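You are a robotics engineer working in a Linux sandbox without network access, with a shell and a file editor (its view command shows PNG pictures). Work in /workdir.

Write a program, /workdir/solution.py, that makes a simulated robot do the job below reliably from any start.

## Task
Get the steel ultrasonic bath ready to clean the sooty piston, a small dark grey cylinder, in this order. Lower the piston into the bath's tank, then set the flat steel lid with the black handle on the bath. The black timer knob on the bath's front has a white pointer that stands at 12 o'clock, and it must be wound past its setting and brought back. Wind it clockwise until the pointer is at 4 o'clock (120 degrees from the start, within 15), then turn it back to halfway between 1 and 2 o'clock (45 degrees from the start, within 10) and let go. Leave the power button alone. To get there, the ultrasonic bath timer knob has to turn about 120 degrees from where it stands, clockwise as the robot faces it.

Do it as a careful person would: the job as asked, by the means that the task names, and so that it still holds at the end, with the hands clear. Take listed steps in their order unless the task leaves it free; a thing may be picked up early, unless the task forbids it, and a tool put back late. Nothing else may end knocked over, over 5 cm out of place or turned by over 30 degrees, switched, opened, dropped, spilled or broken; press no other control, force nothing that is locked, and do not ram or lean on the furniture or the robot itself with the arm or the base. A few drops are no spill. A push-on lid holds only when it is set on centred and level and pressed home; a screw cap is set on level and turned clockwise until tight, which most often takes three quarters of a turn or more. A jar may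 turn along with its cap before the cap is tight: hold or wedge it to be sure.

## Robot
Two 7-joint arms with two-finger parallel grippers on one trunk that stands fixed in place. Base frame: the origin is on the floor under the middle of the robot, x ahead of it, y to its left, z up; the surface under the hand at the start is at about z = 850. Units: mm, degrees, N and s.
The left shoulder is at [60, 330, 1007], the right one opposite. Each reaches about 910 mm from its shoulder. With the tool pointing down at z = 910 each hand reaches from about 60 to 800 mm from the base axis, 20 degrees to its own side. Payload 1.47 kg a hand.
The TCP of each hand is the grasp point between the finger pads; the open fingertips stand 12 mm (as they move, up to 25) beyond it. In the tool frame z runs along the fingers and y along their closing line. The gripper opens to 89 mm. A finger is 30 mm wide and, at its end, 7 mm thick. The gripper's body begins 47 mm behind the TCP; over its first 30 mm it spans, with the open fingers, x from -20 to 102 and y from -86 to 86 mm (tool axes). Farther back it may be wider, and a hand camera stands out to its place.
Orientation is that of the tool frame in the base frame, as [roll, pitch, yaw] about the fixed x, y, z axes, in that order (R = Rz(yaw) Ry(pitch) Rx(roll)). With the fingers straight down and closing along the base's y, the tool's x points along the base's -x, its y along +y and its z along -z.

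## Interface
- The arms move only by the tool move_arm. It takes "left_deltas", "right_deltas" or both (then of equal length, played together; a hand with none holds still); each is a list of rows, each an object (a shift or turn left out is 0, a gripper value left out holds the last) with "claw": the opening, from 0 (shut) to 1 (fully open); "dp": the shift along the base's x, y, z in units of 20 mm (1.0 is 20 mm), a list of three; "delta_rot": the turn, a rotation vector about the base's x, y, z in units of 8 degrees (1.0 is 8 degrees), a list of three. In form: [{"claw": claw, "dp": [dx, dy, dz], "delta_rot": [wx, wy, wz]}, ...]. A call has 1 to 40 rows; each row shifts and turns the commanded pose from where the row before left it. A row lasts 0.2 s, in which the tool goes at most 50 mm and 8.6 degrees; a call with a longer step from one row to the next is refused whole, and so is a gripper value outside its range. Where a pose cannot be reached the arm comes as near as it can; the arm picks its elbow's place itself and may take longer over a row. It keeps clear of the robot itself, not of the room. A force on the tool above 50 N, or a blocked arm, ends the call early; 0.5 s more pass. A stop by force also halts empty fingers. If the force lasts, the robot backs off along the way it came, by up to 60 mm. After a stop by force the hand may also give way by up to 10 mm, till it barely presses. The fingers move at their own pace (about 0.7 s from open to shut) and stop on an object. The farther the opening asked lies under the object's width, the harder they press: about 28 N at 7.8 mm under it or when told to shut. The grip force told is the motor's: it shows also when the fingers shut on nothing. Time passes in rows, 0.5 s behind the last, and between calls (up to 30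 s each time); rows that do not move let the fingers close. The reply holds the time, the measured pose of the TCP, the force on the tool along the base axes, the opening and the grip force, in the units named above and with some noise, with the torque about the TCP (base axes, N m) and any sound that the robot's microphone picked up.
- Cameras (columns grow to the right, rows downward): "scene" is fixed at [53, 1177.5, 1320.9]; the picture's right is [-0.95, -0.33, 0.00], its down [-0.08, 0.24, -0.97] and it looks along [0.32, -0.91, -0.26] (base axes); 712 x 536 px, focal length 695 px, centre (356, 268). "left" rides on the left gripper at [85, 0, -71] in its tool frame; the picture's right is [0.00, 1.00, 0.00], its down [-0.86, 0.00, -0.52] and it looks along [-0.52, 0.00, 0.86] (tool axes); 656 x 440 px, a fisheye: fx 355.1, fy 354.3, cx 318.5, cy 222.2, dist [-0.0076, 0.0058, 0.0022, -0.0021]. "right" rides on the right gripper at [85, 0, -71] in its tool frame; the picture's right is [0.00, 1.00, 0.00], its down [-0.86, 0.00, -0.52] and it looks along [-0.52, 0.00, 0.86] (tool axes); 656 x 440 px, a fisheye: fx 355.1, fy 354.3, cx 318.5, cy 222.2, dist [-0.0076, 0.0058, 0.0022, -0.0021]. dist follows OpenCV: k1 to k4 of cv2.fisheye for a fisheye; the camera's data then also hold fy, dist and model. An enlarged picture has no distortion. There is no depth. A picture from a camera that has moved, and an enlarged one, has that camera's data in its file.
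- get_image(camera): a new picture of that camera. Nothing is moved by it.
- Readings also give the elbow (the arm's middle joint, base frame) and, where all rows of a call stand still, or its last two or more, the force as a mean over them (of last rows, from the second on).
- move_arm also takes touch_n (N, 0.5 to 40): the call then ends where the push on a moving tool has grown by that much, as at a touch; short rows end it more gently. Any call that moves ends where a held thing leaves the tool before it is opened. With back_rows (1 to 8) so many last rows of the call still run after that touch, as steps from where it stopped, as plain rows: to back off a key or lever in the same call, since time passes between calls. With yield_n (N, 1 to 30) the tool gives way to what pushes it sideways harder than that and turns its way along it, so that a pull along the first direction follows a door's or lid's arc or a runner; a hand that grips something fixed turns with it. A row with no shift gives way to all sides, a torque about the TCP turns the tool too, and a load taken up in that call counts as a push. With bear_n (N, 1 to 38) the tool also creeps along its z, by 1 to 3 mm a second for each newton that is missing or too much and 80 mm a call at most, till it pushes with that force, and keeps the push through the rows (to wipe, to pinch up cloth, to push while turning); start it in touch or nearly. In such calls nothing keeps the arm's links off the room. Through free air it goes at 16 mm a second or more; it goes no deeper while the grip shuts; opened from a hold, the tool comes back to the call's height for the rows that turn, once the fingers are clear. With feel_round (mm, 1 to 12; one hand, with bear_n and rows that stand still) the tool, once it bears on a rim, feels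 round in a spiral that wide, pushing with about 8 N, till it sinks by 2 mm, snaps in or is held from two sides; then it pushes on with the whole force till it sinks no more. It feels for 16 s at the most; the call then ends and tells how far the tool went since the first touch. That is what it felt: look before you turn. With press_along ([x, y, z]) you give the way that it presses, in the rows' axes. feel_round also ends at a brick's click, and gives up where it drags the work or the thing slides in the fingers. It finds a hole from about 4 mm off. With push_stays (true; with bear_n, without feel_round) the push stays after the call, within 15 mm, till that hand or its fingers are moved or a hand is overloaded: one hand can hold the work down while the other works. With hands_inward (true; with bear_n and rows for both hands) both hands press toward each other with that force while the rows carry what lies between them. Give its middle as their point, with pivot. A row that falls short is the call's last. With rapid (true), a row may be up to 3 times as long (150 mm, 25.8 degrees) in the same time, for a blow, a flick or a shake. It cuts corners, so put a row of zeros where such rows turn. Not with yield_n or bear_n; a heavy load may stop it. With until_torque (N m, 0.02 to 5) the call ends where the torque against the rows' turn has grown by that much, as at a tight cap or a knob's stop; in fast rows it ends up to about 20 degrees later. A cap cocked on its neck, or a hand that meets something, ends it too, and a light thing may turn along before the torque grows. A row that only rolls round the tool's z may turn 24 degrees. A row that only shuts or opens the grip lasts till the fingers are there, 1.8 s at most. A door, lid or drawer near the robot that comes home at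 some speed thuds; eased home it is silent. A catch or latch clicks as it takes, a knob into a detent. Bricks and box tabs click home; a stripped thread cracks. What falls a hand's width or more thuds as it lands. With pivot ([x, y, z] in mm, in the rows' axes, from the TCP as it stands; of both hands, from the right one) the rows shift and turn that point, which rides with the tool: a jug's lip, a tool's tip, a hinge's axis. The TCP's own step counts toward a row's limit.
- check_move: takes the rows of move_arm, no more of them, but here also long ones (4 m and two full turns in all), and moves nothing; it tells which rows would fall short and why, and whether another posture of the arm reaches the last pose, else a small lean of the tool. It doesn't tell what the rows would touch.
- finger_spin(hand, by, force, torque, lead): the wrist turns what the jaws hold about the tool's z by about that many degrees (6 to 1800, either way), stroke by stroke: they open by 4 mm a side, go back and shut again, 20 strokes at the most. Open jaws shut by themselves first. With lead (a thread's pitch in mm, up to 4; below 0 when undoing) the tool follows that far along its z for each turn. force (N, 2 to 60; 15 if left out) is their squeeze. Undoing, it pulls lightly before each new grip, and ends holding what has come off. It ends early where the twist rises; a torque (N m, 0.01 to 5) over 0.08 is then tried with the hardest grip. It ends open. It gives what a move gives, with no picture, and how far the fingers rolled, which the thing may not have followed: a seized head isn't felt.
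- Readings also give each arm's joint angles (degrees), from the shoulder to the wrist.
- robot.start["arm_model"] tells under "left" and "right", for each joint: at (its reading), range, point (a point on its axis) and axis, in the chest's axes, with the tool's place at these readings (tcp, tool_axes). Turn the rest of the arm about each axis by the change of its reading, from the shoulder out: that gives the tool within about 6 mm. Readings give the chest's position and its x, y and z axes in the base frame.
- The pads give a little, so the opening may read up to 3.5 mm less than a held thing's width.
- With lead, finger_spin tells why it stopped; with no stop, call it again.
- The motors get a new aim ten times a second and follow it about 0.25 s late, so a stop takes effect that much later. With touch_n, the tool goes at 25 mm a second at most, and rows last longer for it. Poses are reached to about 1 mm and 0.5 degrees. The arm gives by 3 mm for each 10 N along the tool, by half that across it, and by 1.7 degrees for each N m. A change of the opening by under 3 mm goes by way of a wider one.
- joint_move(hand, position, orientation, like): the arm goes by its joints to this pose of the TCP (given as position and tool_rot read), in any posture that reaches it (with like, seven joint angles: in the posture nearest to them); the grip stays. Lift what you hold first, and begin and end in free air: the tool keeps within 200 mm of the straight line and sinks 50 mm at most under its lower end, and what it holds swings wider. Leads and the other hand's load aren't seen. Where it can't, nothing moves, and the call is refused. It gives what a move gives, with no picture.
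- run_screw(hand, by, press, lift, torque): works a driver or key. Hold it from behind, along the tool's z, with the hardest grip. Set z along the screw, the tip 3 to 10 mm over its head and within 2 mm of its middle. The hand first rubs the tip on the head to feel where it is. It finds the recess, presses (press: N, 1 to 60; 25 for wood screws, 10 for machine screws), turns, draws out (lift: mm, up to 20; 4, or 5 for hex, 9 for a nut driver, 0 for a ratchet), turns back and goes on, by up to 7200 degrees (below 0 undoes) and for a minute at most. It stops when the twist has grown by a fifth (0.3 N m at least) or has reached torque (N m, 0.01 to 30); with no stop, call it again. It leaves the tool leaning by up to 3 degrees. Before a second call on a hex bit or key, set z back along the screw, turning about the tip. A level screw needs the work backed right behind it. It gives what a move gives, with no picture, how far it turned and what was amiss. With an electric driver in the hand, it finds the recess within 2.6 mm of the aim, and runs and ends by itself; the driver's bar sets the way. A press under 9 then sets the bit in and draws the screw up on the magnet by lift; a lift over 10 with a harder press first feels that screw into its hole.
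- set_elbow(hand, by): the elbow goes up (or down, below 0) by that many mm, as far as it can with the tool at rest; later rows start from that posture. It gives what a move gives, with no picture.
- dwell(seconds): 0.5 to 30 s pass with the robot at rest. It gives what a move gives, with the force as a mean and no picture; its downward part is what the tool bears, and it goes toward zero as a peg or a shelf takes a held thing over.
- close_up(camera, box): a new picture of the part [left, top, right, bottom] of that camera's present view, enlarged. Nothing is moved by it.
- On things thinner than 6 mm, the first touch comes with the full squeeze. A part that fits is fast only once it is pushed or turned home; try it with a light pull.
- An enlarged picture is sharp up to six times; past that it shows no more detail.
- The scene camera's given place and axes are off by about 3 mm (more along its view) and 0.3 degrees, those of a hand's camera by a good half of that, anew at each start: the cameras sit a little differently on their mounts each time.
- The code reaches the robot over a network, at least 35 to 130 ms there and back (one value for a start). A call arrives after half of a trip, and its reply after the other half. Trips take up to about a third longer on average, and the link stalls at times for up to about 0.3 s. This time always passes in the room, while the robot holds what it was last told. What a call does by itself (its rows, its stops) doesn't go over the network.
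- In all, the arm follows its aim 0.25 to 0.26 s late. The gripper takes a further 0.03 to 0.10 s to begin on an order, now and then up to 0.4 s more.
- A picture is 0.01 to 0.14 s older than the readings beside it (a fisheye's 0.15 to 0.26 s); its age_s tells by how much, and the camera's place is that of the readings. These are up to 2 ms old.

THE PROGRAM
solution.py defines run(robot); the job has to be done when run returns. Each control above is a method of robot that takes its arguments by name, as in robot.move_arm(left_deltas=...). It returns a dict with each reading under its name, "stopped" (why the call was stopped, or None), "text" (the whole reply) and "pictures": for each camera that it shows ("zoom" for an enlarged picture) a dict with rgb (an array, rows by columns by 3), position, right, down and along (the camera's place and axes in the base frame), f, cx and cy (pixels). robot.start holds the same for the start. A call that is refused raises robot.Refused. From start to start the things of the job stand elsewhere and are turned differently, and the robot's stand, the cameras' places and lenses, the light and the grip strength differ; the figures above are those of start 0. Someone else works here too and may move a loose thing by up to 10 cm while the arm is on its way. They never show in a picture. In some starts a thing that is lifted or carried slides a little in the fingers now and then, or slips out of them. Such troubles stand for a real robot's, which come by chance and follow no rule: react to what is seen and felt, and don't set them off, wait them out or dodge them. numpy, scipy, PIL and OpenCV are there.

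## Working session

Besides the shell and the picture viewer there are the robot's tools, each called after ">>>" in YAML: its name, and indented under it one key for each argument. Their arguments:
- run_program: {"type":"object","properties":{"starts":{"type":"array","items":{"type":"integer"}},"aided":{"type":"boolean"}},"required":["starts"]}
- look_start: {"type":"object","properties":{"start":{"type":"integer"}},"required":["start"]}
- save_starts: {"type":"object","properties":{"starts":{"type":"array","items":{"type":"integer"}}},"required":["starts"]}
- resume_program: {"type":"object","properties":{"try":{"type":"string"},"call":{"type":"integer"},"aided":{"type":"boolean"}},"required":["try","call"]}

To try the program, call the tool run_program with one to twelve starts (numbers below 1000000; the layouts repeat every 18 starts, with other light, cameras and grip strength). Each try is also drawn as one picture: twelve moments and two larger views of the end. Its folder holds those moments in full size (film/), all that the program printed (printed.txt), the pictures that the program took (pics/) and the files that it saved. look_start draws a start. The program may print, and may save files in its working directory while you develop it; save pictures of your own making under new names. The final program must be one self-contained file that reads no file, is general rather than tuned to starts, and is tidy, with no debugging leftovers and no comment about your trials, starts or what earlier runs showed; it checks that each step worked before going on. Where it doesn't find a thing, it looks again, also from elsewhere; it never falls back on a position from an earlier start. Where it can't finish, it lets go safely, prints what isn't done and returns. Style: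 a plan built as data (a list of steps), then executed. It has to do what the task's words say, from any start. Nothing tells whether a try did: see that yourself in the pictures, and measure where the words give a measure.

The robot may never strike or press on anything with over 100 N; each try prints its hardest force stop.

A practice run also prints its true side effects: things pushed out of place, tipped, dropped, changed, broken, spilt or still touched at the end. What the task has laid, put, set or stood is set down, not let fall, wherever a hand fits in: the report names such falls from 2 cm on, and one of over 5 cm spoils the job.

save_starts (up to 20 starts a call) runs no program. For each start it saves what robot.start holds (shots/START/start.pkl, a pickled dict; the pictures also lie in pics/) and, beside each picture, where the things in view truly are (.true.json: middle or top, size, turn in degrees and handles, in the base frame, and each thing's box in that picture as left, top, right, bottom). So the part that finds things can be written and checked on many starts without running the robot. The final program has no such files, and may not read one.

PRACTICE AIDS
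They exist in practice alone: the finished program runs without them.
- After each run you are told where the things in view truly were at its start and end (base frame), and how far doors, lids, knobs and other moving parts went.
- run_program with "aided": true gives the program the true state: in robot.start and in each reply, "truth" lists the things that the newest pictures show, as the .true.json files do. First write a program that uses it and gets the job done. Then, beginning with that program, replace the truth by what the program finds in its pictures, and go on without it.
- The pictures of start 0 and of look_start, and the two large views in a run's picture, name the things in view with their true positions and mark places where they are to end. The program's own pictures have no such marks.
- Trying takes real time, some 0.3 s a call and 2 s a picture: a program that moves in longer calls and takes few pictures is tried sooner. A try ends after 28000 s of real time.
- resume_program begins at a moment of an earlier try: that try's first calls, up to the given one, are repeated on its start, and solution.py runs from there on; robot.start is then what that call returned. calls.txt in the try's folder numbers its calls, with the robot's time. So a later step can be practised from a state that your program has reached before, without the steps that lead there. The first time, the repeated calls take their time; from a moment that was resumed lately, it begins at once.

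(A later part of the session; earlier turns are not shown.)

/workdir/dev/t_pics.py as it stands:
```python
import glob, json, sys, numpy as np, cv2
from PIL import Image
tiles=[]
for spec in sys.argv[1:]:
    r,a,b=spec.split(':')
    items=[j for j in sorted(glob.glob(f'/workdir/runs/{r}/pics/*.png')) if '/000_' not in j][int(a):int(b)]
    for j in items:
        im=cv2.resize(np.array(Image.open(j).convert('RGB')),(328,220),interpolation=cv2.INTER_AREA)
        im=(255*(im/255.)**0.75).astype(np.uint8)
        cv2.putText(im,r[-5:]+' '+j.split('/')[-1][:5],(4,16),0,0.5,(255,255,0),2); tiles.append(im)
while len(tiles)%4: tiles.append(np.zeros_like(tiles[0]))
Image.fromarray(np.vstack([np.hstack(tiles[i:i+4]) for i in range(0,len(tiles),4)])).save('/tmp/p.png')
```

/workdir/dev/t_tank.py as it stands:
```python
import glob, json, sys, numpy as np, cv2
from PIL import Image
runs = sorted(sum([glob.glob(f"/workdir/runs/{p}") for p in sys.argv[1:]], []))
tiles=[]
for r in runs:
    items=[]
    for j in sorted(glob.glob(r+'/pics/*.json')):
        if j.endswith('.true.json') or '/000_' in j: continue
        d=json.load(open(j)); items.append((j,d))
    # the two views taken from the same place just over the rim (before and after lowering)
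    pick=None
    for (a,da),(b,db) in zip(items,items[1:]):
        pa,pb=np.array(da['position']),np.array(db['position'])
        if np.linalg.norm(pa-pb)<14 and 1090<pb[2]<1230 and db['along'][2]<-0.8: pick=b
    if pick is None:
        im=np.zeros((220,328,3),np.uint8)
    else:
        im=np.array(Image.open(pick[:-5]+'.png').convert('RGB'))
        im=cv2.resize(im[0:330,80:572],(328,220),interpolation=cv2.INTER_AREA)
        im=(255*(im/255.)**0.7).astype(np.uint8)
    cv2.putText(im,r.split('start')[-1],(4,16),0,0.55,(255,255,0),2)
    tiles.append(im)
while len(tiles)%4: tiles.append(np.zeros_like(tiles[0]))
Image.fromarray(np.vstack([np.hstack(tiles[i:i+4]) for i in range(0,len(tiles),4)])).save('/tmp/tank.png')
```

View /tmp/p.png

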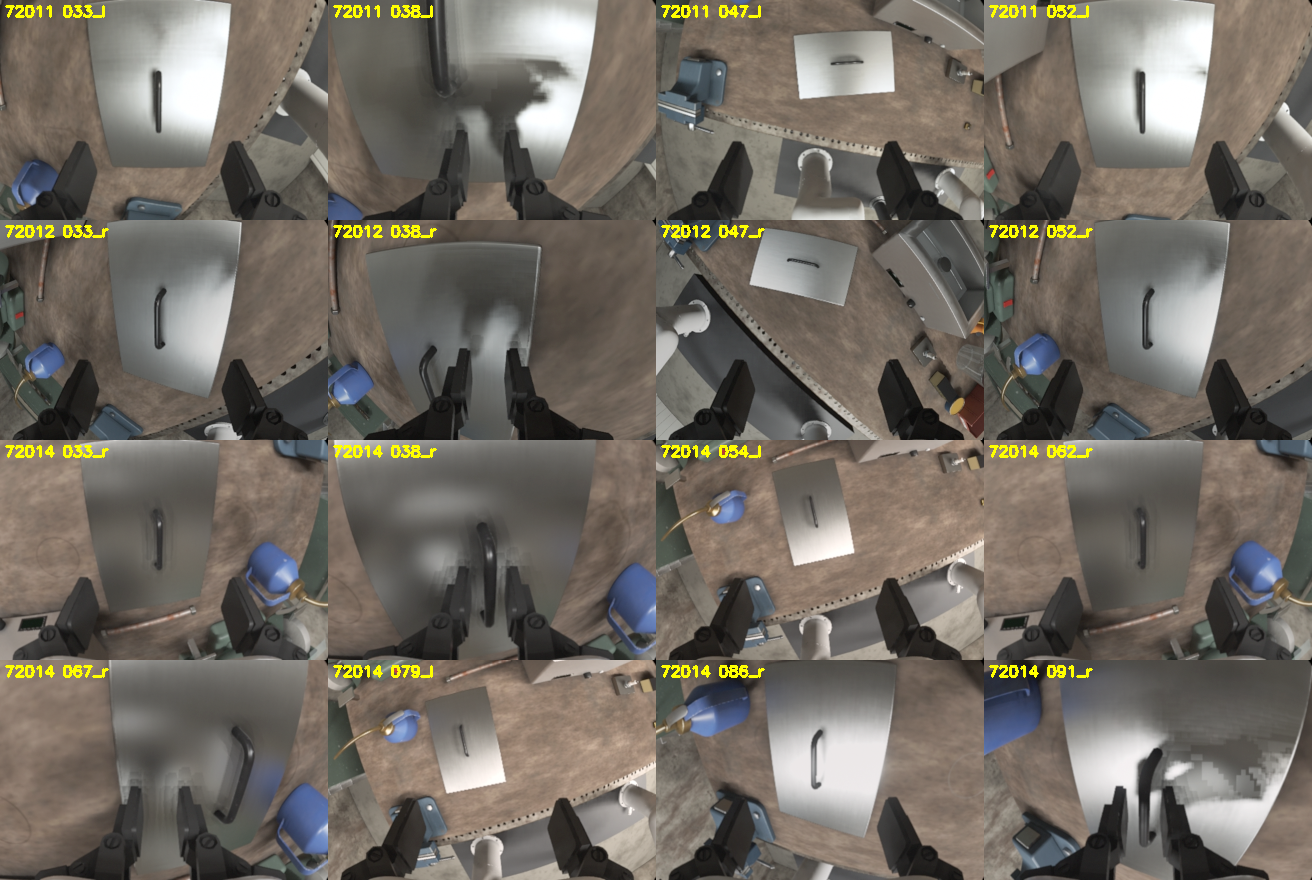

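>>> run_program:
  starts: [90000,90001,90002,90003,90004,90005,90006,90007,90008]

```text
start 90000: the program ran to its end; ended at 252 s after 131 calls; force stops 0; side effects: none; picture: runs/028_start90000/film.png
truly, at the start (base frame, mm): sooty piston middle [229.0, 7.0, 873.0], turned 47.0 degrees; bath lid middle [325.0, 492.0, 866.0], turned -105.0 degrees; ultrasonic bath middle [650.0, 160.0, 940.0], turned -90.0 degrees; ultrasonic bath timer knob middle [553.0, 126.0, 882.0], turned to 0.0 degrees (shut 0.0, open 270.0); degreaser bottle trigger middle [640.0, 9.0, 1030.0], turned to -0.0 degrees (shut 0.0, open 20.0); new spark plug middle [510.0, -30.0, 894.0], turned -90.0 degrees; brass jet block middle [350.0, -180.0, 858.0], turned -90.0 degrees; spark plug stand middle [510.0, -30.0, 861.0], turned -90.0 degrees; new air filter middle [500.0, -200.0, 877.0], turned -86.0 degrees; degreaser bottle middle [650.0, -20.0, 962.0], turned -70.0 degrees
truly, at the end (base frame, mm): bath lid middle [650.0, 162.0, 1046.0], turned -90.0 degrees; ultrasonic bath middle [649.0, 160.0, 940.0], turned -90.0 degrees; ultrasonic bath timer knob middle [553.0, 126.0, 882.0], turned to 43.7 degrees (shut 0.0, open 270.0); degreaser bottle trigger middle [640.0, 9.0, 1030.0], turned to -0.0 degrees (shut 0.0, open 20.0); ultrasonic bath power button middle [559.0, 65.0, 876.0], slid to -0.0 (shut 0.0, open 2.0); new spark plug middle [510.0, -30.0, 894.0], turned -90.0 degrees; spark plug stand middle [510.0, -30.0, 861.0], turned -90.0 degrees; degreaser bottle middle [650.0, -20.0, 962.0], turned -70.0 degrees; spare sprocket middle [350.0, -650.0, 852.0], turned -90.0 degrees; sponge middle [350.0, -500.0, 866.0]; new air filter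 middle [500.0, -200.0, 877.0], turned -86.0 degrees; brass jet block middle [350.0, -180.0, 858.0], turned -90.0 degrees
truly, parts that move: ultrasonic bath timer knob turns from 0 (shut) to 270 (open) degrees: 0 at the start, 0 to 121.4 on the way, 43.7 at the end; degreaser bottle trigger turns from 0 (shut) to 20 (open) degrees: -0 at the start, -0 to -0 on the way, -0 at the end; ultrasonic bath power button slides from 0 (shut) to 2 (open) mm: -0 at the start, -0 to -0 on the way, -0 at the end; bottom third small-parts cabinet drawer slides from 0 (shut) to 125 (open) mm: 0 at the start, 0 to 0 on the way, 0 at the end; bottom second small-parts cabinet drawer slides from 0 (shut) to 125 (open) mm: 0 at the start, 0 to 0 on the way, 0 at the end; bottom right small-parts cabinet drawer slides from 0 (shut) to 125 (open) mm: 0 at the start, 0 to 0 on the way, 0 at the end; kitchen scale tare button slides from 0 (shut) to 2 (open) mm: -0 at the start, -0 to -0 on the way, -0 at the end; vice jaw slides from 0 (shut) to 80 (open) mm: 0 at the start, 0 to 0 on the way, 0 at the end
Could not pick up the piston: the piston is not where it was seen.
Could not pick up the lid: it is no longer held as it was taken.
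Done: the piston is in the tank, the lid is on and the timer is set.

start 90001: the program ran to its end; ended at 204 s after 95 calls; force stops 0; side effects: none; picture: runs/028_start90001/film.png
truly, at the start (base frame, mm): sooty piston middle [279.0, -201.0, 873.0], turned 35.0 degrees; bath lid middle [330.0, 341.0, 866.0], turned -171.0 degrees; ultrasonic bath middle [650.0, 160.0, 940.0], turned -90.0 degrees; ultrasonic bath timer knob middle [553.0, 126.0, 882.0], turned to 0.0 degrees (shut 0.0, open 270.0); brass jet block middle [350.0, -180.0, 858.0], turned -90.0 degrees; degreaser bottle trigger middle [640.0, 9.0, 1030.0], turned to -0.0 degrees (shut 0.0, open 20.0); new spark plug middle [510.0, -30.0, 894.0], turned -90.0 degrees; new air filter middle [500.0, -200.0, 877.0], turned -86.0 degrees
truly, at the end (base frame, mm): bath lid middle [650.0, 158.0, 1046.0], turned -90.0 degrees; ultrasonic bath middle [649.0, 160.0, 940.0], turned -90.0 degrees; ultrasonic bath timer knob middle [553.0, 126.0, 882.0], turned to 44.2 degrees (shut 0.0, open 270.0); degreaser bottle trigger middle [640.0, 9.0, 1030.0], turned to -0.0 degrees (shut 0.0, open 20.0); ultrasonic bath power button middle [559.0, 65.0, 876.0], slid to -0.0 (shut 0.0, open 2.0); new spark plug middle [510.0, -30.0, 894.0], turned -90.0 degrees; spark plug stand middle [510.0, -30.0, 861.0], turned -90.0 degrees; degreaser bottle middle [650.0, -20.0, 962.0], turned -70.0 degrees; spare sprocket middle [350.0, -650.0, 852.0], turned -90.0 degrees; sponge middle [350.0, -500.0, 866.0]; spindle nut middle [648.0, 316.0, 859.0], turned 170.0 degrees; new air filter middle [500.0, -200.0, 877.0], turned -86.0 degrees; brass jet block middle [350.0, -180.0, 858.0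], turned -90.0 degrees
truly, parts that move: ultrasonic bath timer knob turns from 0 (shut) to 270 (open) degrees: 0 at the start, 0 to 119.7 on the way, 44.2 at the end; degreaser bottle trigger turns from 0 (shut) to 20 (open) degrees: -0 at the start, -0 to -0 on the way, -0 at the end; ultrasonic bath power button slides from 0 (shut) to 2 (open) mm: -0 at the start, -0 to -0 on the way, -0 at the end; bottom third small-parts cabinet drawer slides from 0 (shut) to 125 (open) mm: 0 at the start, 0 to 0 on the way, 0 at the end; bottom second small-parts cabinet drawer slides from 0 (shut) to 125 (open) mm: 0 at the start, 0 to 0 on the way, 0 at the end; bottom right small-parts cabinet drawer slides from 0 (shut) to 125 (open) mm: 0 at the start, 0 to 0 on the way, 0 at the end; kitchen scale tare button slides from 0 (shut) to 2 (open) mm: -0 at the start, -0 to -0 on the way, -0 at the end; vice jaw slides from 0 (shut) to 80 (open) mm: 0 at the start, 0 to 0 on the way, 0 at the end
Done: the piston is in the tank, the lid is on and the timer is set.

start 90002: the program ran to its end; ended at 263 s after 133 calls; force stops 0; side effects: none; picture: runs/028_start90002/film.png
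truly, at the start (base frame, mm): sooty piston middle [260.0, -27.0, 873.0], turned 154.0 degrees; bath lid middle [315.0, 439.0, 866.0], turned 51.0 degrees; ultrasonic bath middle [650.0, 160.0, 940.0], turned -90.0 degrees; ultrasonic bath timer knob middle [553.0, 126.0, 882.0], turned to 0.0 degrees (shut 0.0, open 270.0); degreaser bottle trigger middle [640.0, 9.0, 1030.0], turned to -0.0 degrees (shut 0.0, open 20.0); brass jet block middle [350.0, -180.0, 858.0], turned -90.0 degrees; new spark plug middle [510.0, -30.0, 894.0], turned -90.0 degrees; spark plug stand middle [510.0, -30.0, 861.0], turned -90.0 degrees; new air filter middle [500.0, -200.0, 877.0], turned -86.0 degrees; degreaser bottle middle [650.0, -20.0, 962.0], turned -70.0 degrees
truly, at the end (base frame, mm): bath lid middle [650.0, 158.0, 1046.0], turned 90.0 degrees; ultrasonic bath middle [649.0, 160.0, 940.0], turned -90.0 degrees; ultrasonic bath timer knob middle [553.0, 126.0, 882.0], turned to 44.9 degrees (shut 0.0, open 270.0); degreaser bottle trigger middle [640.0, 9.0, 1030.0], turned to -0.0 degrees (shut 0.0, open 20.0); ultrasonic bath power button middle [559.0, 65.0, 876.0], slid to -0.0 (shut 0.0, open 2.0); new spark plug middle [510.0, -30.0, 894.0], turned -90.0 degrees; spark plug stand middle [510.0, -30.0, 861.0], turned -90.0 degrees; degreaser bottle middle [650.0, -20.0, 962.0], turned -70.0 degrees; spare sprocket middle [350.0, -650.0, 852.0], turned -90.0 degrees; sponge middle [350.0, -500.0, 866.0]; spindle nut middle [648.0, 316.0, 859.0], turned 170.0 degrees; new air filter middle [500.0, -200.0, 877.0], turned -86.0 degrees
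truly, parts that move: ultrasonic bath timer knob turns from 0 (shut) to 270 (open) degrees: 0 at the start, 0 to 120.3 on the way, 44.9 at the end; degreaser bottle trigger turns from 0 (shut) to 20 (open) degrees: -0 at the start, -0 to -0 on the way, -0 at the end; ultrasonic bath power button slides from 0 (shut) to 2 (open) mm: -0 at the start, -0 to -0 on the way, -0 at the end; bottom third small-parts cabinet drawer slides from 0 (shut) to 125 (open) mm: 0 at the start, 0 to 0 on the way, 0 at the end; bottom second small-parts cabinet drawer slides from 0 (shut) to 125 (open) mm: 0 at the start, 0 to 0 on the way, 0 at the end; bottom right small-parts cabinet drawer slides from 0 (shut) to 125 (open) mm: 0 at the start, 0 to 0 on the way, 0 at the end; kitchen scale tare button slides from 0 (shut) to 2 (open) mm: -0 at the start, -0 to -0 on the way, -0 at the end; vice jaw slides from 0 (shut) to 80 (open) mm: 0 at the start, 0 to 0 on the way, 0 at the end
Could not pick up the lid: the lid is not under the fingers.
Could not set the lid on the bath: it slipped out of the left hand.
Could not see the lid square on the bath: the lid is off by 398 mm and 41 degrees.
Done: the piston is in the tank, the lid is on and the timer is set.

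start 90003: the program ran to its end; ended at 188 s after 95 calls; force stops 0; side effects: none; picture: runs/028_start90003/film.png
truly, at the start (base frame, mm): sooty piston middle [529.0, -73.0, 873.0], turned 54.0 degrees; bath lid middle [560.0, 333.0, 866.0], turned 19.0 degrees; ultrasonic bath middle [750.0, 60.0, 940.0], turned -90.0 degrees; ultrasonic bath timer knob middle [653.0, 26.0, 882.0], turned to 0.0 degrees (shut 0.0, open 270.0); brass jet block middle [450.0, -280.0, 858.0], turned -90.0 degrees; new spark plug middle [610.0, -130.0, 894.0], turned -90.0 degrees; degreaser bottle trigger middle [740.0, -91.0, 1030.0], turned to -0.0 degrees (shut 0.0, open 20.0); spark plug stand middle [610.0, -130.0, 861.0], turned -90.0 degrees
truly, at the end (base frame, mm): bath lid middle [749.0, 59.0, 1046.0], turned 89.0 degrees; ultrasonic bath middle [749.0, 60.0, 940.0], turned -90.0 degrees; ultrasonic bath timer knob middle [653.0, 26.0, 882.0], turned to 43.0 degrees (shut 0.0, open 270.0); degreaser bottle trigger middle [740.0, -91.0, 1030.0], turned to -0.0 degrees (shut 0.0, open 20.0); ultrasonic bath power button middle [659.0, -35.0, 876.0], slid to -0.0 (shut 0.0, open 2.0); new spark plug middle [610.0, -130.0, 894.0], turned -90.0 degrees; spark plug stand middle [610.0, -130.0, 861.0], turned -90.0 degrees; degreaser bottle middle [750.0, -120.0, 962.0], turned -70.0 degrees; sponge middle [450.0, -600.0, 866.0]; spindle nut middle [748.0, 216.0, 859.0], turned 170.0 degrees; brass jet block middle [450.0, -280.0, 858.0], turned -90.0 degrees; new air filter middle [600.0, -300.0, 877.0], turned -86.0 degrees; spare sprocket middle [450.0, -750.0, 852.0], turned -90.0 degrees
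truly, parts that move: ultrasonic bath timer knob turns from 0 (shut) to 270 (open) degrees: 0 at the start, 0 to 119.2 on the way, 43 at the end; degreaser bottle trigger turns from 0 (shut) to 20 (open) degrees: -0 at the start, -0 to -0 on the way, -0 at the end; ultrasonic bath power button slides from 0 (shut) to 2 (open) mm: -0 at the start, -0 to -0 on the way, -0 at the end; kitchen scale tare button slides from 0 (shut) to 2 (open) mm: -0 at the start, -0 to -0 on the way, -0 at the end; bottom third small-parts cabinet drawer slides from 0 (shut) to 125 (open) mm: 0 at the start, 0 to 0 on the way, 0 at the end; bottom second small-parts cabinet drawer slides from 0 (shut) to 125 (open) mm: 0 at the start, 0 to 0 on the way, 0 at the end; bottom right small-parts cabinet drawer slides from 0 (shut) to 125 (open) mm: 0 at the start, 0 to 0 on the way, 0 at the end; vice jaw slides from 0 (shut) to 80 (open) mm: 0 at the start, 0 to 0 on the way, 0 at the end
Done: the piston is in the tank, the lid is on and the timer is set.

start 90004: the program ran to its end; ended at 203 s after 97 calls; force stops 0; side effects: none; picture: runs/028_start90004/film.png
truly, at the start (base frame, mm): sooty piston middle [544.0, -146.0, 873.0], turned 86.0 degrees; bath lid middle [476.0, 157.0, 866.0], turned -12.0 degrees; ultrasonic bath middle [749.0, -40.0, 940.0], turned -90.0 degrees; ultrasonic bath timer knob middle [653.0, -74.0, 882.0], turned to 0.0 degrees (shut 0.0, open 270.0); brass jet block middle [450.0, -380.0, 858.0], turned -90.0 degrees; new spark plug middle [610.0, -230.0, 894.0], turned -90.0 degrees; degreaser bottle trigger middle [739.0, -191.0, 1030.0], turned to -0.0 degrees (shut 0.0, open 20.0)
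truly, at the end (base frame, mm): bath lid middle [744.0, -46.0, 1046.0], turned -89.0 degrees; ultrasonic bath middle [749.0, -41.0, 940.0], turned -90.0 degrees; ultrasonic bath timer knob middle [653.0, -74.0, 882.0], turned to 43.5 degrees (shut 0.0, open 270.0); degreaser bottle trigger middle [739.0, -191.0, 1030.0], turned to -0.0 degrees (shut 0.0, open 20.0); ultrasonic bath power button middle [659.0, -135.0, 876.0], slid to -0.0 (shut 0.0, open 2.0); new spark plug middle [610.0, -230.0, 894.0], turned -90.0 degrees; spark plug stand middle [610.0, -230.0, 861.0], turned -90.0 degrees; degreaser bottle middle [750.0, -220.0, 962.0], turned -70.0 degrees; sponge middle [450.0, -700.0, 866.0]; spindle nut middle [748.0, 116.0, 859.0], turned 170.0 degrees; brass jet block middle [450.0, -380.0, 858.0], turned -90.0 degrees; new air filter middle [600.0, -400.0, 877.0], turned -86.0 degrees
truly, parts that move: ultrasonic bath timer knob turns from 0 (shut) to 270 (open) degrees: 0 at the start, 0 to 121 on the way, 43.5 at the end; degreaser bottle trigger turns from 0 (shut) to 20 (open) degrees: -0 at the start, -0 to -0 on the way, -0 at the end; vice jaw slides from 0 (shut) to 80 (open) mm: 0 at the start, 0 to 0 on the way, 0 at the end; vice screw bar turns from 0 (shut) to 200 (open) degrees: 0 at the start, 0 to 0 on the way, 0 at the end; ultrasonic bath power button slides from 0 (shut) to 2 (open) mm: -0 at the start, -0 to -0 on the way, -0 at the end; kitchen scale tare button slides from 0 (shut) to 2 (open) mm: -0 at the start, -0 to -0 on the way, -0 at the end; bottom third small-parts cabinet drawer slides from 0 (shut) to 125 (open) mm: 0 at the start, 0 to 0 on the way, 0 at the end; bottom second small-parts cabinet drawer slides from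 0 (shut) to 125 (open) mm: 0 at the start, 0 to 0 on the way, 0 at the end
Done: the piston is in the tank, the lid is on and the timer is set.

start 90005: the program ran to its end; ended at 243 s after 118 calls; force stops 0; side effects: none; picture: runs/028_start90005/film.png
truly, at the start (base frame, mm): sooty piston middle [463.0, -141.0, 873.0], turned -74.0 degrees; bath lid middle [429.0, 639.0, 866.0], turned -94.0 degrees; ultrasonic bath middle [700.0, 310.0, 940.0], turned -90.0 degrees; ultrasonic bath timer knob middle [603.0, 276.0, 882.0], turned to 0.0 degrees (shut 0.0, open 270.0); new air filter middle [550.0, -50.0, 877.0], turned -86.0 degrees; degreaser bottle trigger middle [690.0, 159.0, 1030.0], turned to -0.0 degrees (shut 0.0, open 20.0); brass jet block middle [400.0, -30.0, 858.0], turned -90.0 degrees; new spark plug middle [560.0, 120.0, 894.0], turned -90.0 degrees; measuring jug middle [700.0, -70.0, 922.0], turned -70.0 degrees; open grease tin middle [560.0, -190.0, 868.0], turned -90.0 degrees; spark plug stand middle [560.0, 120.0, 861.0], turned -90.0 degrees; degreaser bottle middle [700.0, 130.0, 962.0], turned -70.0 degrees
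truly, at the end (base frame, mm): bath lid middle [702.0, 309.0, 1046.0], turned -90.0 degrees; ultrasonic bath middle [699.0, 310.0, 940.0], turned -90.0 degrees; ultrasonic bath timer knob middle [603.0, 276.0, 882.0], turned to 44.8 degrees (shut 0.0, open 270.0); degreaser bottle trigger middle [690.0, 159.0, 1030.0], turned to -0.0 degrees (shut 0.0, open 20.0); ultrasonic bath power button middle [609.0, 215.0, 876.0], slid to -0.0 (shut 0.0, open 2.0); new spark plug middle [560.0, 120.0, 894.0], turned -90.0 degrees; spark plug stand middle [560.0, 120.0, 861.0], turned -90.0 degrees; degreaser bottle middle [700.0, 130.0, 962.0], turned -70.0 degrees; old spark plug middle [423.0, -864.0, 969.0], turned -84.0 degrees; spare sprocket middle [400.0, -500.0, 852.0], turned -90.0 degrees; spindle nut middle [698.0, 466.0, 859.0], turned 170.0 degrees; new air filter middle [550.0, -50.0, 877.0], turned -86.0 degrees; brass jet block middle [400.0, -30.0, 858.0], turned -90.0 degrees; rusty footrest bar middle [382.0, -873.0, 859.0], turned -90.0 degrees
truly, parts that move: ultrasonic bath timer knob turns from 0 (shut) to 270 (open) degrees: 0 at the start, 0 to 120 on the way, 44.8 at the end; degreaser bottle trigger turns from 0 (shut) to 20 (open) degrees: -0 at the start, -0 to -0 on the way, -0 at the end; kitchen scale tare button slides from 0 (shut) to 2 (open) mm: -0 at the start, -0 to -0 on the way, -0 at the end; ultrasonic bath power button slides from 0 (shut) to 2 (open) mm: -0 at the start, -0 to -0 on the way, -0 at the end; bottom third small-parts cabinet drawer slides from 0 (shut) to 125 (open) mm: 0 at the start, 0 to 0 on the way, 0 at the end; bottom second small-parts cabinet drawer slides from 0 (shut) to 125 (open) mm: 0 at the start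, 0 to 0 on the way, 0 at the end; bottom right small-parts cabinet drawer slides from 0 (shut) to 125 (open) mm: 0 at the start, 0 to 0 on the way, 0 at the end; vice jaw slides from 0 (shut) to 80 (open) mm: 0 at the start, 0 to 0 on the way, 0 at the end
Could not set the lid on the bath: it slipped out of the left hand.
Could not see the lid square on the bath: the lid is off by 388 mm and 2 degrees.
Done: the piston is in the tank, the lid is on and the timer is set.

start 90006: the program ran to its end; ended at 209 s after 106 calls; force stops 0; side effects: none; picture: runs/028_start90006/film.png
truly, at the start (base frame, mm): sooty piston middle [315.0, -278.0, 873.0], turned 21.0 degrees; bath lid middle [389.0, 208.0, 866.0], turned 98.0 degrees; ultrasonic bath middle [650.0, -140.0, 940.0], turned -90.0 degrees; ultrasonic bath timer knob middle [553.0, -174.0, 882.0], turned to 0.0 degrees (shut 0.0, open 270.0); degreaser bottle trigger middle [640.0, -291.0, 1030.0], turned to -0.0 degrees (shut 0.0, open 20.0); new spark plug middle [510.0, -330.0, 894.0], turned -90.0 degrees
truly, at the end (base frame, mm): bath lid middle [649.0, -138.0, 1046.0], turned 89.0 degrees; ultrasonic bath middle [649.0, -140.0, 940.0], turned -90.0 degrees; ultrasonic bath timer knob middle [553.0, -174.0, 882.0], turned to 43.9 degrees (shut 0.0, open 270.0); degreaser bottle trigger middle [640.0, -291.0, 1030.0], turned to -0.0 degrees (shut 0.0, open 20.0); ultrasonic bath power button middle [559.0, -235.0, 876.0], slid to -0.0 (shut 0.0, open 2.0); new spark plug middle [510.0, -330.0, 894.0], turned -90.0 degrees; spark plug stand middle [510.0, -330.0, 861.0], turned -90.0 degrees; degreaser bottle middle [650.0, -320.0, 962.0], turned -70.0 degrees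; brass jet block middle [350.0, -480.0, 858.0], turned -90.0 degrees; sponge middle [350.0, -800.0, 866.0]; new air filter middle [500.0, -500.0, 877.0], turned -86.0 degrees; open grease tin middle [510.0, -640.0, 868.0], turned -90.0 degrees
truly, parts that move: ultrasonic bath timer knob turns from 0 (shut) to 270 (open) degrees: 0 at the start, 0 to 118.3 on the way, 43.9 at the end; degreaser bottle trigger turns from 0 (shut) to 20 (open) degrees: -0 at the start, -0 to -0 on the way, -0 at the end; vice jaw slides from 0 (shut) to 80 (open) mm: 0 at the start, 0 to 0 on the way, 0 at the end; vice screw bar turns from 0 (shut) to 200 (open) degrees: 0 at the start, 0 to 0 on the way, 0 at the end; ultrasonic bath power button slides from 0 (shut) to 2 (open) mm: -0 at the start, -0 to -0 on the way, -0 at the end; bottom third small-parts cabinet drawer slides from 0 (shut) to 125 (open) mm: 0 at the start, 0 to 0 on the way, 0 at the end; bottom second small-parts cabinet drawer slides from 0 (shut) to 125 (open) mm: 0 at the start, 0 to 0 on the way, 0 at the end; bottom right small-parts cabinet drawer slides from 0 (shut) to 125 (open) mm: 0 at the start, 0 to 0 on the way, 0 at the end
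Could not pick up the piston: it slipped out of the right hand.
Done: the piston is in the tank, the lid is on and the timer is set.

start 90007: the program ran to its end; ended at 240 s after 117 calls; force stops 0; side effects: none; picture: runs/028_start90007/film.png
truly, at the start (base frame, mm): sooty piston middle [369.0, -203.0, 873.0], turned 88.0 degrees; bath lid middle [375.0, 594.0, 866.0], turned -155.0 degrees; ultrasonic bath middle [700.0, 210.0, 940.0], turned -90.0 degrees; ultrasonic bath timer knob middle [603.0, 176.0, 882.0], turned to 0.0 degrees (shut 0.0, open 270.0); brass jet block middle [400.0, -130.0, 858.0], turned -90.0 degrees; degreaser bottle trigger middle [690.0, 59.0, 1030.0], turned to -0.0 degrees (shut 0.0, open 20.0); new air filter middle [550.0, -150.0, 877.0], turned -86.0 degrees; new spark plug middle [560.0, 20.0, 894.0], turned -90.0 degrees; spark plug stand middle [560.0, 20.0, 861.0], turned -90.0 degrees; degreaser bottle middle [700.0, 30.0, 962.0], turned -70.0 degrees; measuring jug middle [700.0, -170.0, 922.0], turned -70.0 degrees
truly, at the end (base frame, mm): bath lid middle [700.0, 209.0, 1046.0], turned -89.0 degrees; ultrasonic bath middle [699.0, 209.0, 940.0], turned -90.0 degrees; ultrasonic bath timer knob middle [603.0, 176.0, 882.0], turned to 42.6 degrees (shut 0.0, open 270.0); degreaser bottle trigger middle [690.0, 59.0, 1030.0], turned to -0.0 degrees (shut 0.0, open 20.0); ultrasonic bath power button middle [609.0, 115.0, 876.0], slid to -0.0 (shut 0.0, open 2.0); new spark plug middle [560.0, 20.0, 894.0], turned -90.0 degrees; spark plug stand middle [560.0, 20.0, 861.0], turned -90.0 degrees; degreaser bottle middle [700.0, 30.0, 962.0], turned -70.0 degrees; spare sprocket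 middle [400.0, -600.0, 852.0], turned -90.0 degrees; sponge middle [400.0, -450.0, 866.0]; brass jet block middle [400.0, -130.0, 858.0], turned -90.0 degrees; new air filter middle [550.0, -150.0, 877.0], turned -86.0 degrees
truly, parts that move: ultrasonic bath timer knob turns from 0 (shut) to 270 (open) degrees: 0 at the start, 0 to 121.3 on the way, 42.6 at the end; degreaser bottle trigger turns from 0 (shut) to 20 (open) degrees: -0 at the start, -0 to -0 on the way, -0 at the end; ultrasonic bath power button slides from 0 (shut) to 2 (open) mm: -0 at the start, -0 to -0 on the way, -0 at the end; vice screw bar turns from 0 (shut) to 200 (open) degrees: 0 at the start, 0 to 0 on the way, 0 at the end; vice jaw slides from 0 (shut) to 80 (open) mm: 0 at the start, 0 to 0 on the way, 0 at the end; bottom third small-parts cabinet drawer slides from 0 (shut) to 125 (open) mm: 0 at the start, 0 to 0 on the way, 0 at the end; bottom second small-parts cabinet drawer slides from 0 (shut) to 125 (open) mm: 0 at the start, 0 to 0 on the way, 0 at the end; bottom right small-parts cabinet drawer slides from 0 (shut) to 125 (open) mm: 0 at the start, 0 to 0 on the way, 0 at the end
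Could not pick up the piston: the piston is not where it was seen.
Done: the piston is in the tank, the lid is on and the timer is set.

start 90008: the program ran to its end; ended at 204 s after 97 calls; force stops 0; side effects: none; picture: runs/028_start90008/film.png
truly, at the start (base frame, mm): sooty piston middle [248.0, -206.0, 873.0], turned -92.0 degrees; bath lid middle [308.0, 113.0, 866.0], turned 98.0 degrees; ultrasonic bath middle [649.0, -140.0, 940.0], turned -90.0 degrees; ultrasonic bath timer knob middle [553.0, -174.0, 882.0], turned to 0.0 degrees (shut 0.0, open 270.0); spindle nut middle [648.0, 16.0, 859.0], turned 170.0 degrees; degreaser bottle trigger middle [639.0, -291.0, 1030.0], turned to -0.0 degrees (shut 0.0, open 20.0); wheel spindle middle [644.0, 110.0, 859.0], turned -88.0 degrees; bottom left small-parts cabinet drawer middle [895.0, 45.0, 1299.0], slid to 0.0 (shut 0.0, open 125.0); bottom second small-parts cabinet drawer middle [895.0, -52.0, 1299.0], slid to 0.0 (shut 0.0, open 125.0); new spark plug middle [510.0, -330.0, 894.0], turned -90.0 degrees
truly, at the end (base frame, mm): bath lid middle [650.0, -140.0, 1046.0], turned 89.0 degrees; ultrasonic bath middle [649.0, -140.0, 940.0], turned -90.0 degrees; ultrasonic bath timer knob middle [553.0, -174.0, 882.0], turned to 45.6 degrees (shut 0.0, open 270.0); degreaser bottle trigger middle [639.0, -291.0, 1030.0], turned to -0.0 degrees (shut 0.0, open 20.0); ultrasonic bath power button middle [559.0, -235.0, 876.0], slid to -0.0 (shut 0.0, open 2.0); new spark plug middle [510.0, -330.0, 894.0], turned -90.0 degrees; spark plug stand middle [510.0, -330.0, 861.0], turned -90.0 degrees; degreaser bottle middle [650.0, -320.0, 962.0], turned -70.0 degrees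; brass jet block middle [350.0, -480.0, 858.0], turned -90.0 degrees; sponge middle [350.0, -800.0, 866.0]; spindle nut middle [648.0, 16.0, 859.0], turned 170.0 degrees; new air filter middle [500.0, -500.0, 877.0], turned -86.0 degrees; open grease tin middle [510.0, -640.0, 868.0], turned -90.0 degrees
truly, parts that move: ultrasonic bath timer knob turns from 0 (shut) to 270 (open) degrees: 0 at the start, 0 to 119.9 on the way, 45.6 at the end; degreaser bottle trigger turns from 0 (shut) to 20 (open) degrees: -0 at the start, -0 to -0 on the way, -0 at the end; bottom left small-parts cabinet drawer slides from 0 (shut) to 125 (open) mm: 0 at the start, 0 to 0 on the way, 0 at the end; bottom second small-parts cabinet drawer slides from 0 (shut) to 125 (open) mm: 0 at the start, 0 to 0 on the way, 0 at the end; vice jaw slides from 0 (shut) to 80 (open) mm: 0 at the start, 0 to 0 on the way, 0 at the end; vice screw bar turns from 0 (shut) to 200 (open) degrees: 0 at the start, 0 to 0 on the way, 0 at the end; bottom third small-parts cabinet drawer slides from 0 (shut) to 125 (open) mm: 0 at the start, 0 to 0 on the way, 0 at the end; bottom right small-parts cabinet drawer slides from 0 (shut) to 125 (open) mm: 0 at the start, 0 to 0 on the way, 0 at the end
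Done: the piston is in the tank, the lid is on and the timer is set.
```

```bash
cd /workdir && cp solution.py dev_bak2/solution_v3.py && mkdir -p dev_bak3 && cp dev/p*.py dev_bak3/ && python dev/t_tank.py '028_start*'; python dev/t_pics.py 028_start90000:0:16; cat runs/028_start90000/printed.txt; cat runs/028_start90000/calls.txt | sed -n 45,75p
```

```text
Could not pick up the piston: the piston is not where it was seen.
Could not pick up the lid: it is no longer held as it was taken.
Done: the piston is in the tank, the lid is on and the timer is set.
45 92.9 s move_arm
46 94.3 s move_arm
47 96.9 s move_arm
48 97.0 s get_image
49 98.1 s move_arm
50 99.1 s dwell
51 100.7 s move_arm
52 101.8 s dwell
53 103.0 s move_arm
54 106.0 s move_arm
55 107.4 s move_arm
56 110.9 s joint_move
57 112.0 s dwell
58 112.1 s get_image
59 119.2 s joint_move
60 119.3 s check_move
61 121.1 s move_arm
62 121.2 s get_image
63 124.8 s move_arm
64 126.2 s move_arm
65 129.0 s move_arm
66 129.1 s get_image
67 130.2 s move_arm
68 131.2 s dwell
69 132.8 s move_arm
70 138.2 s move_arm
71 138.3 s get_image
72 141.3 s move_arm
73 143.1 s move_arm
74 145.1 s move_arm
75 147.5 s move_arm
```

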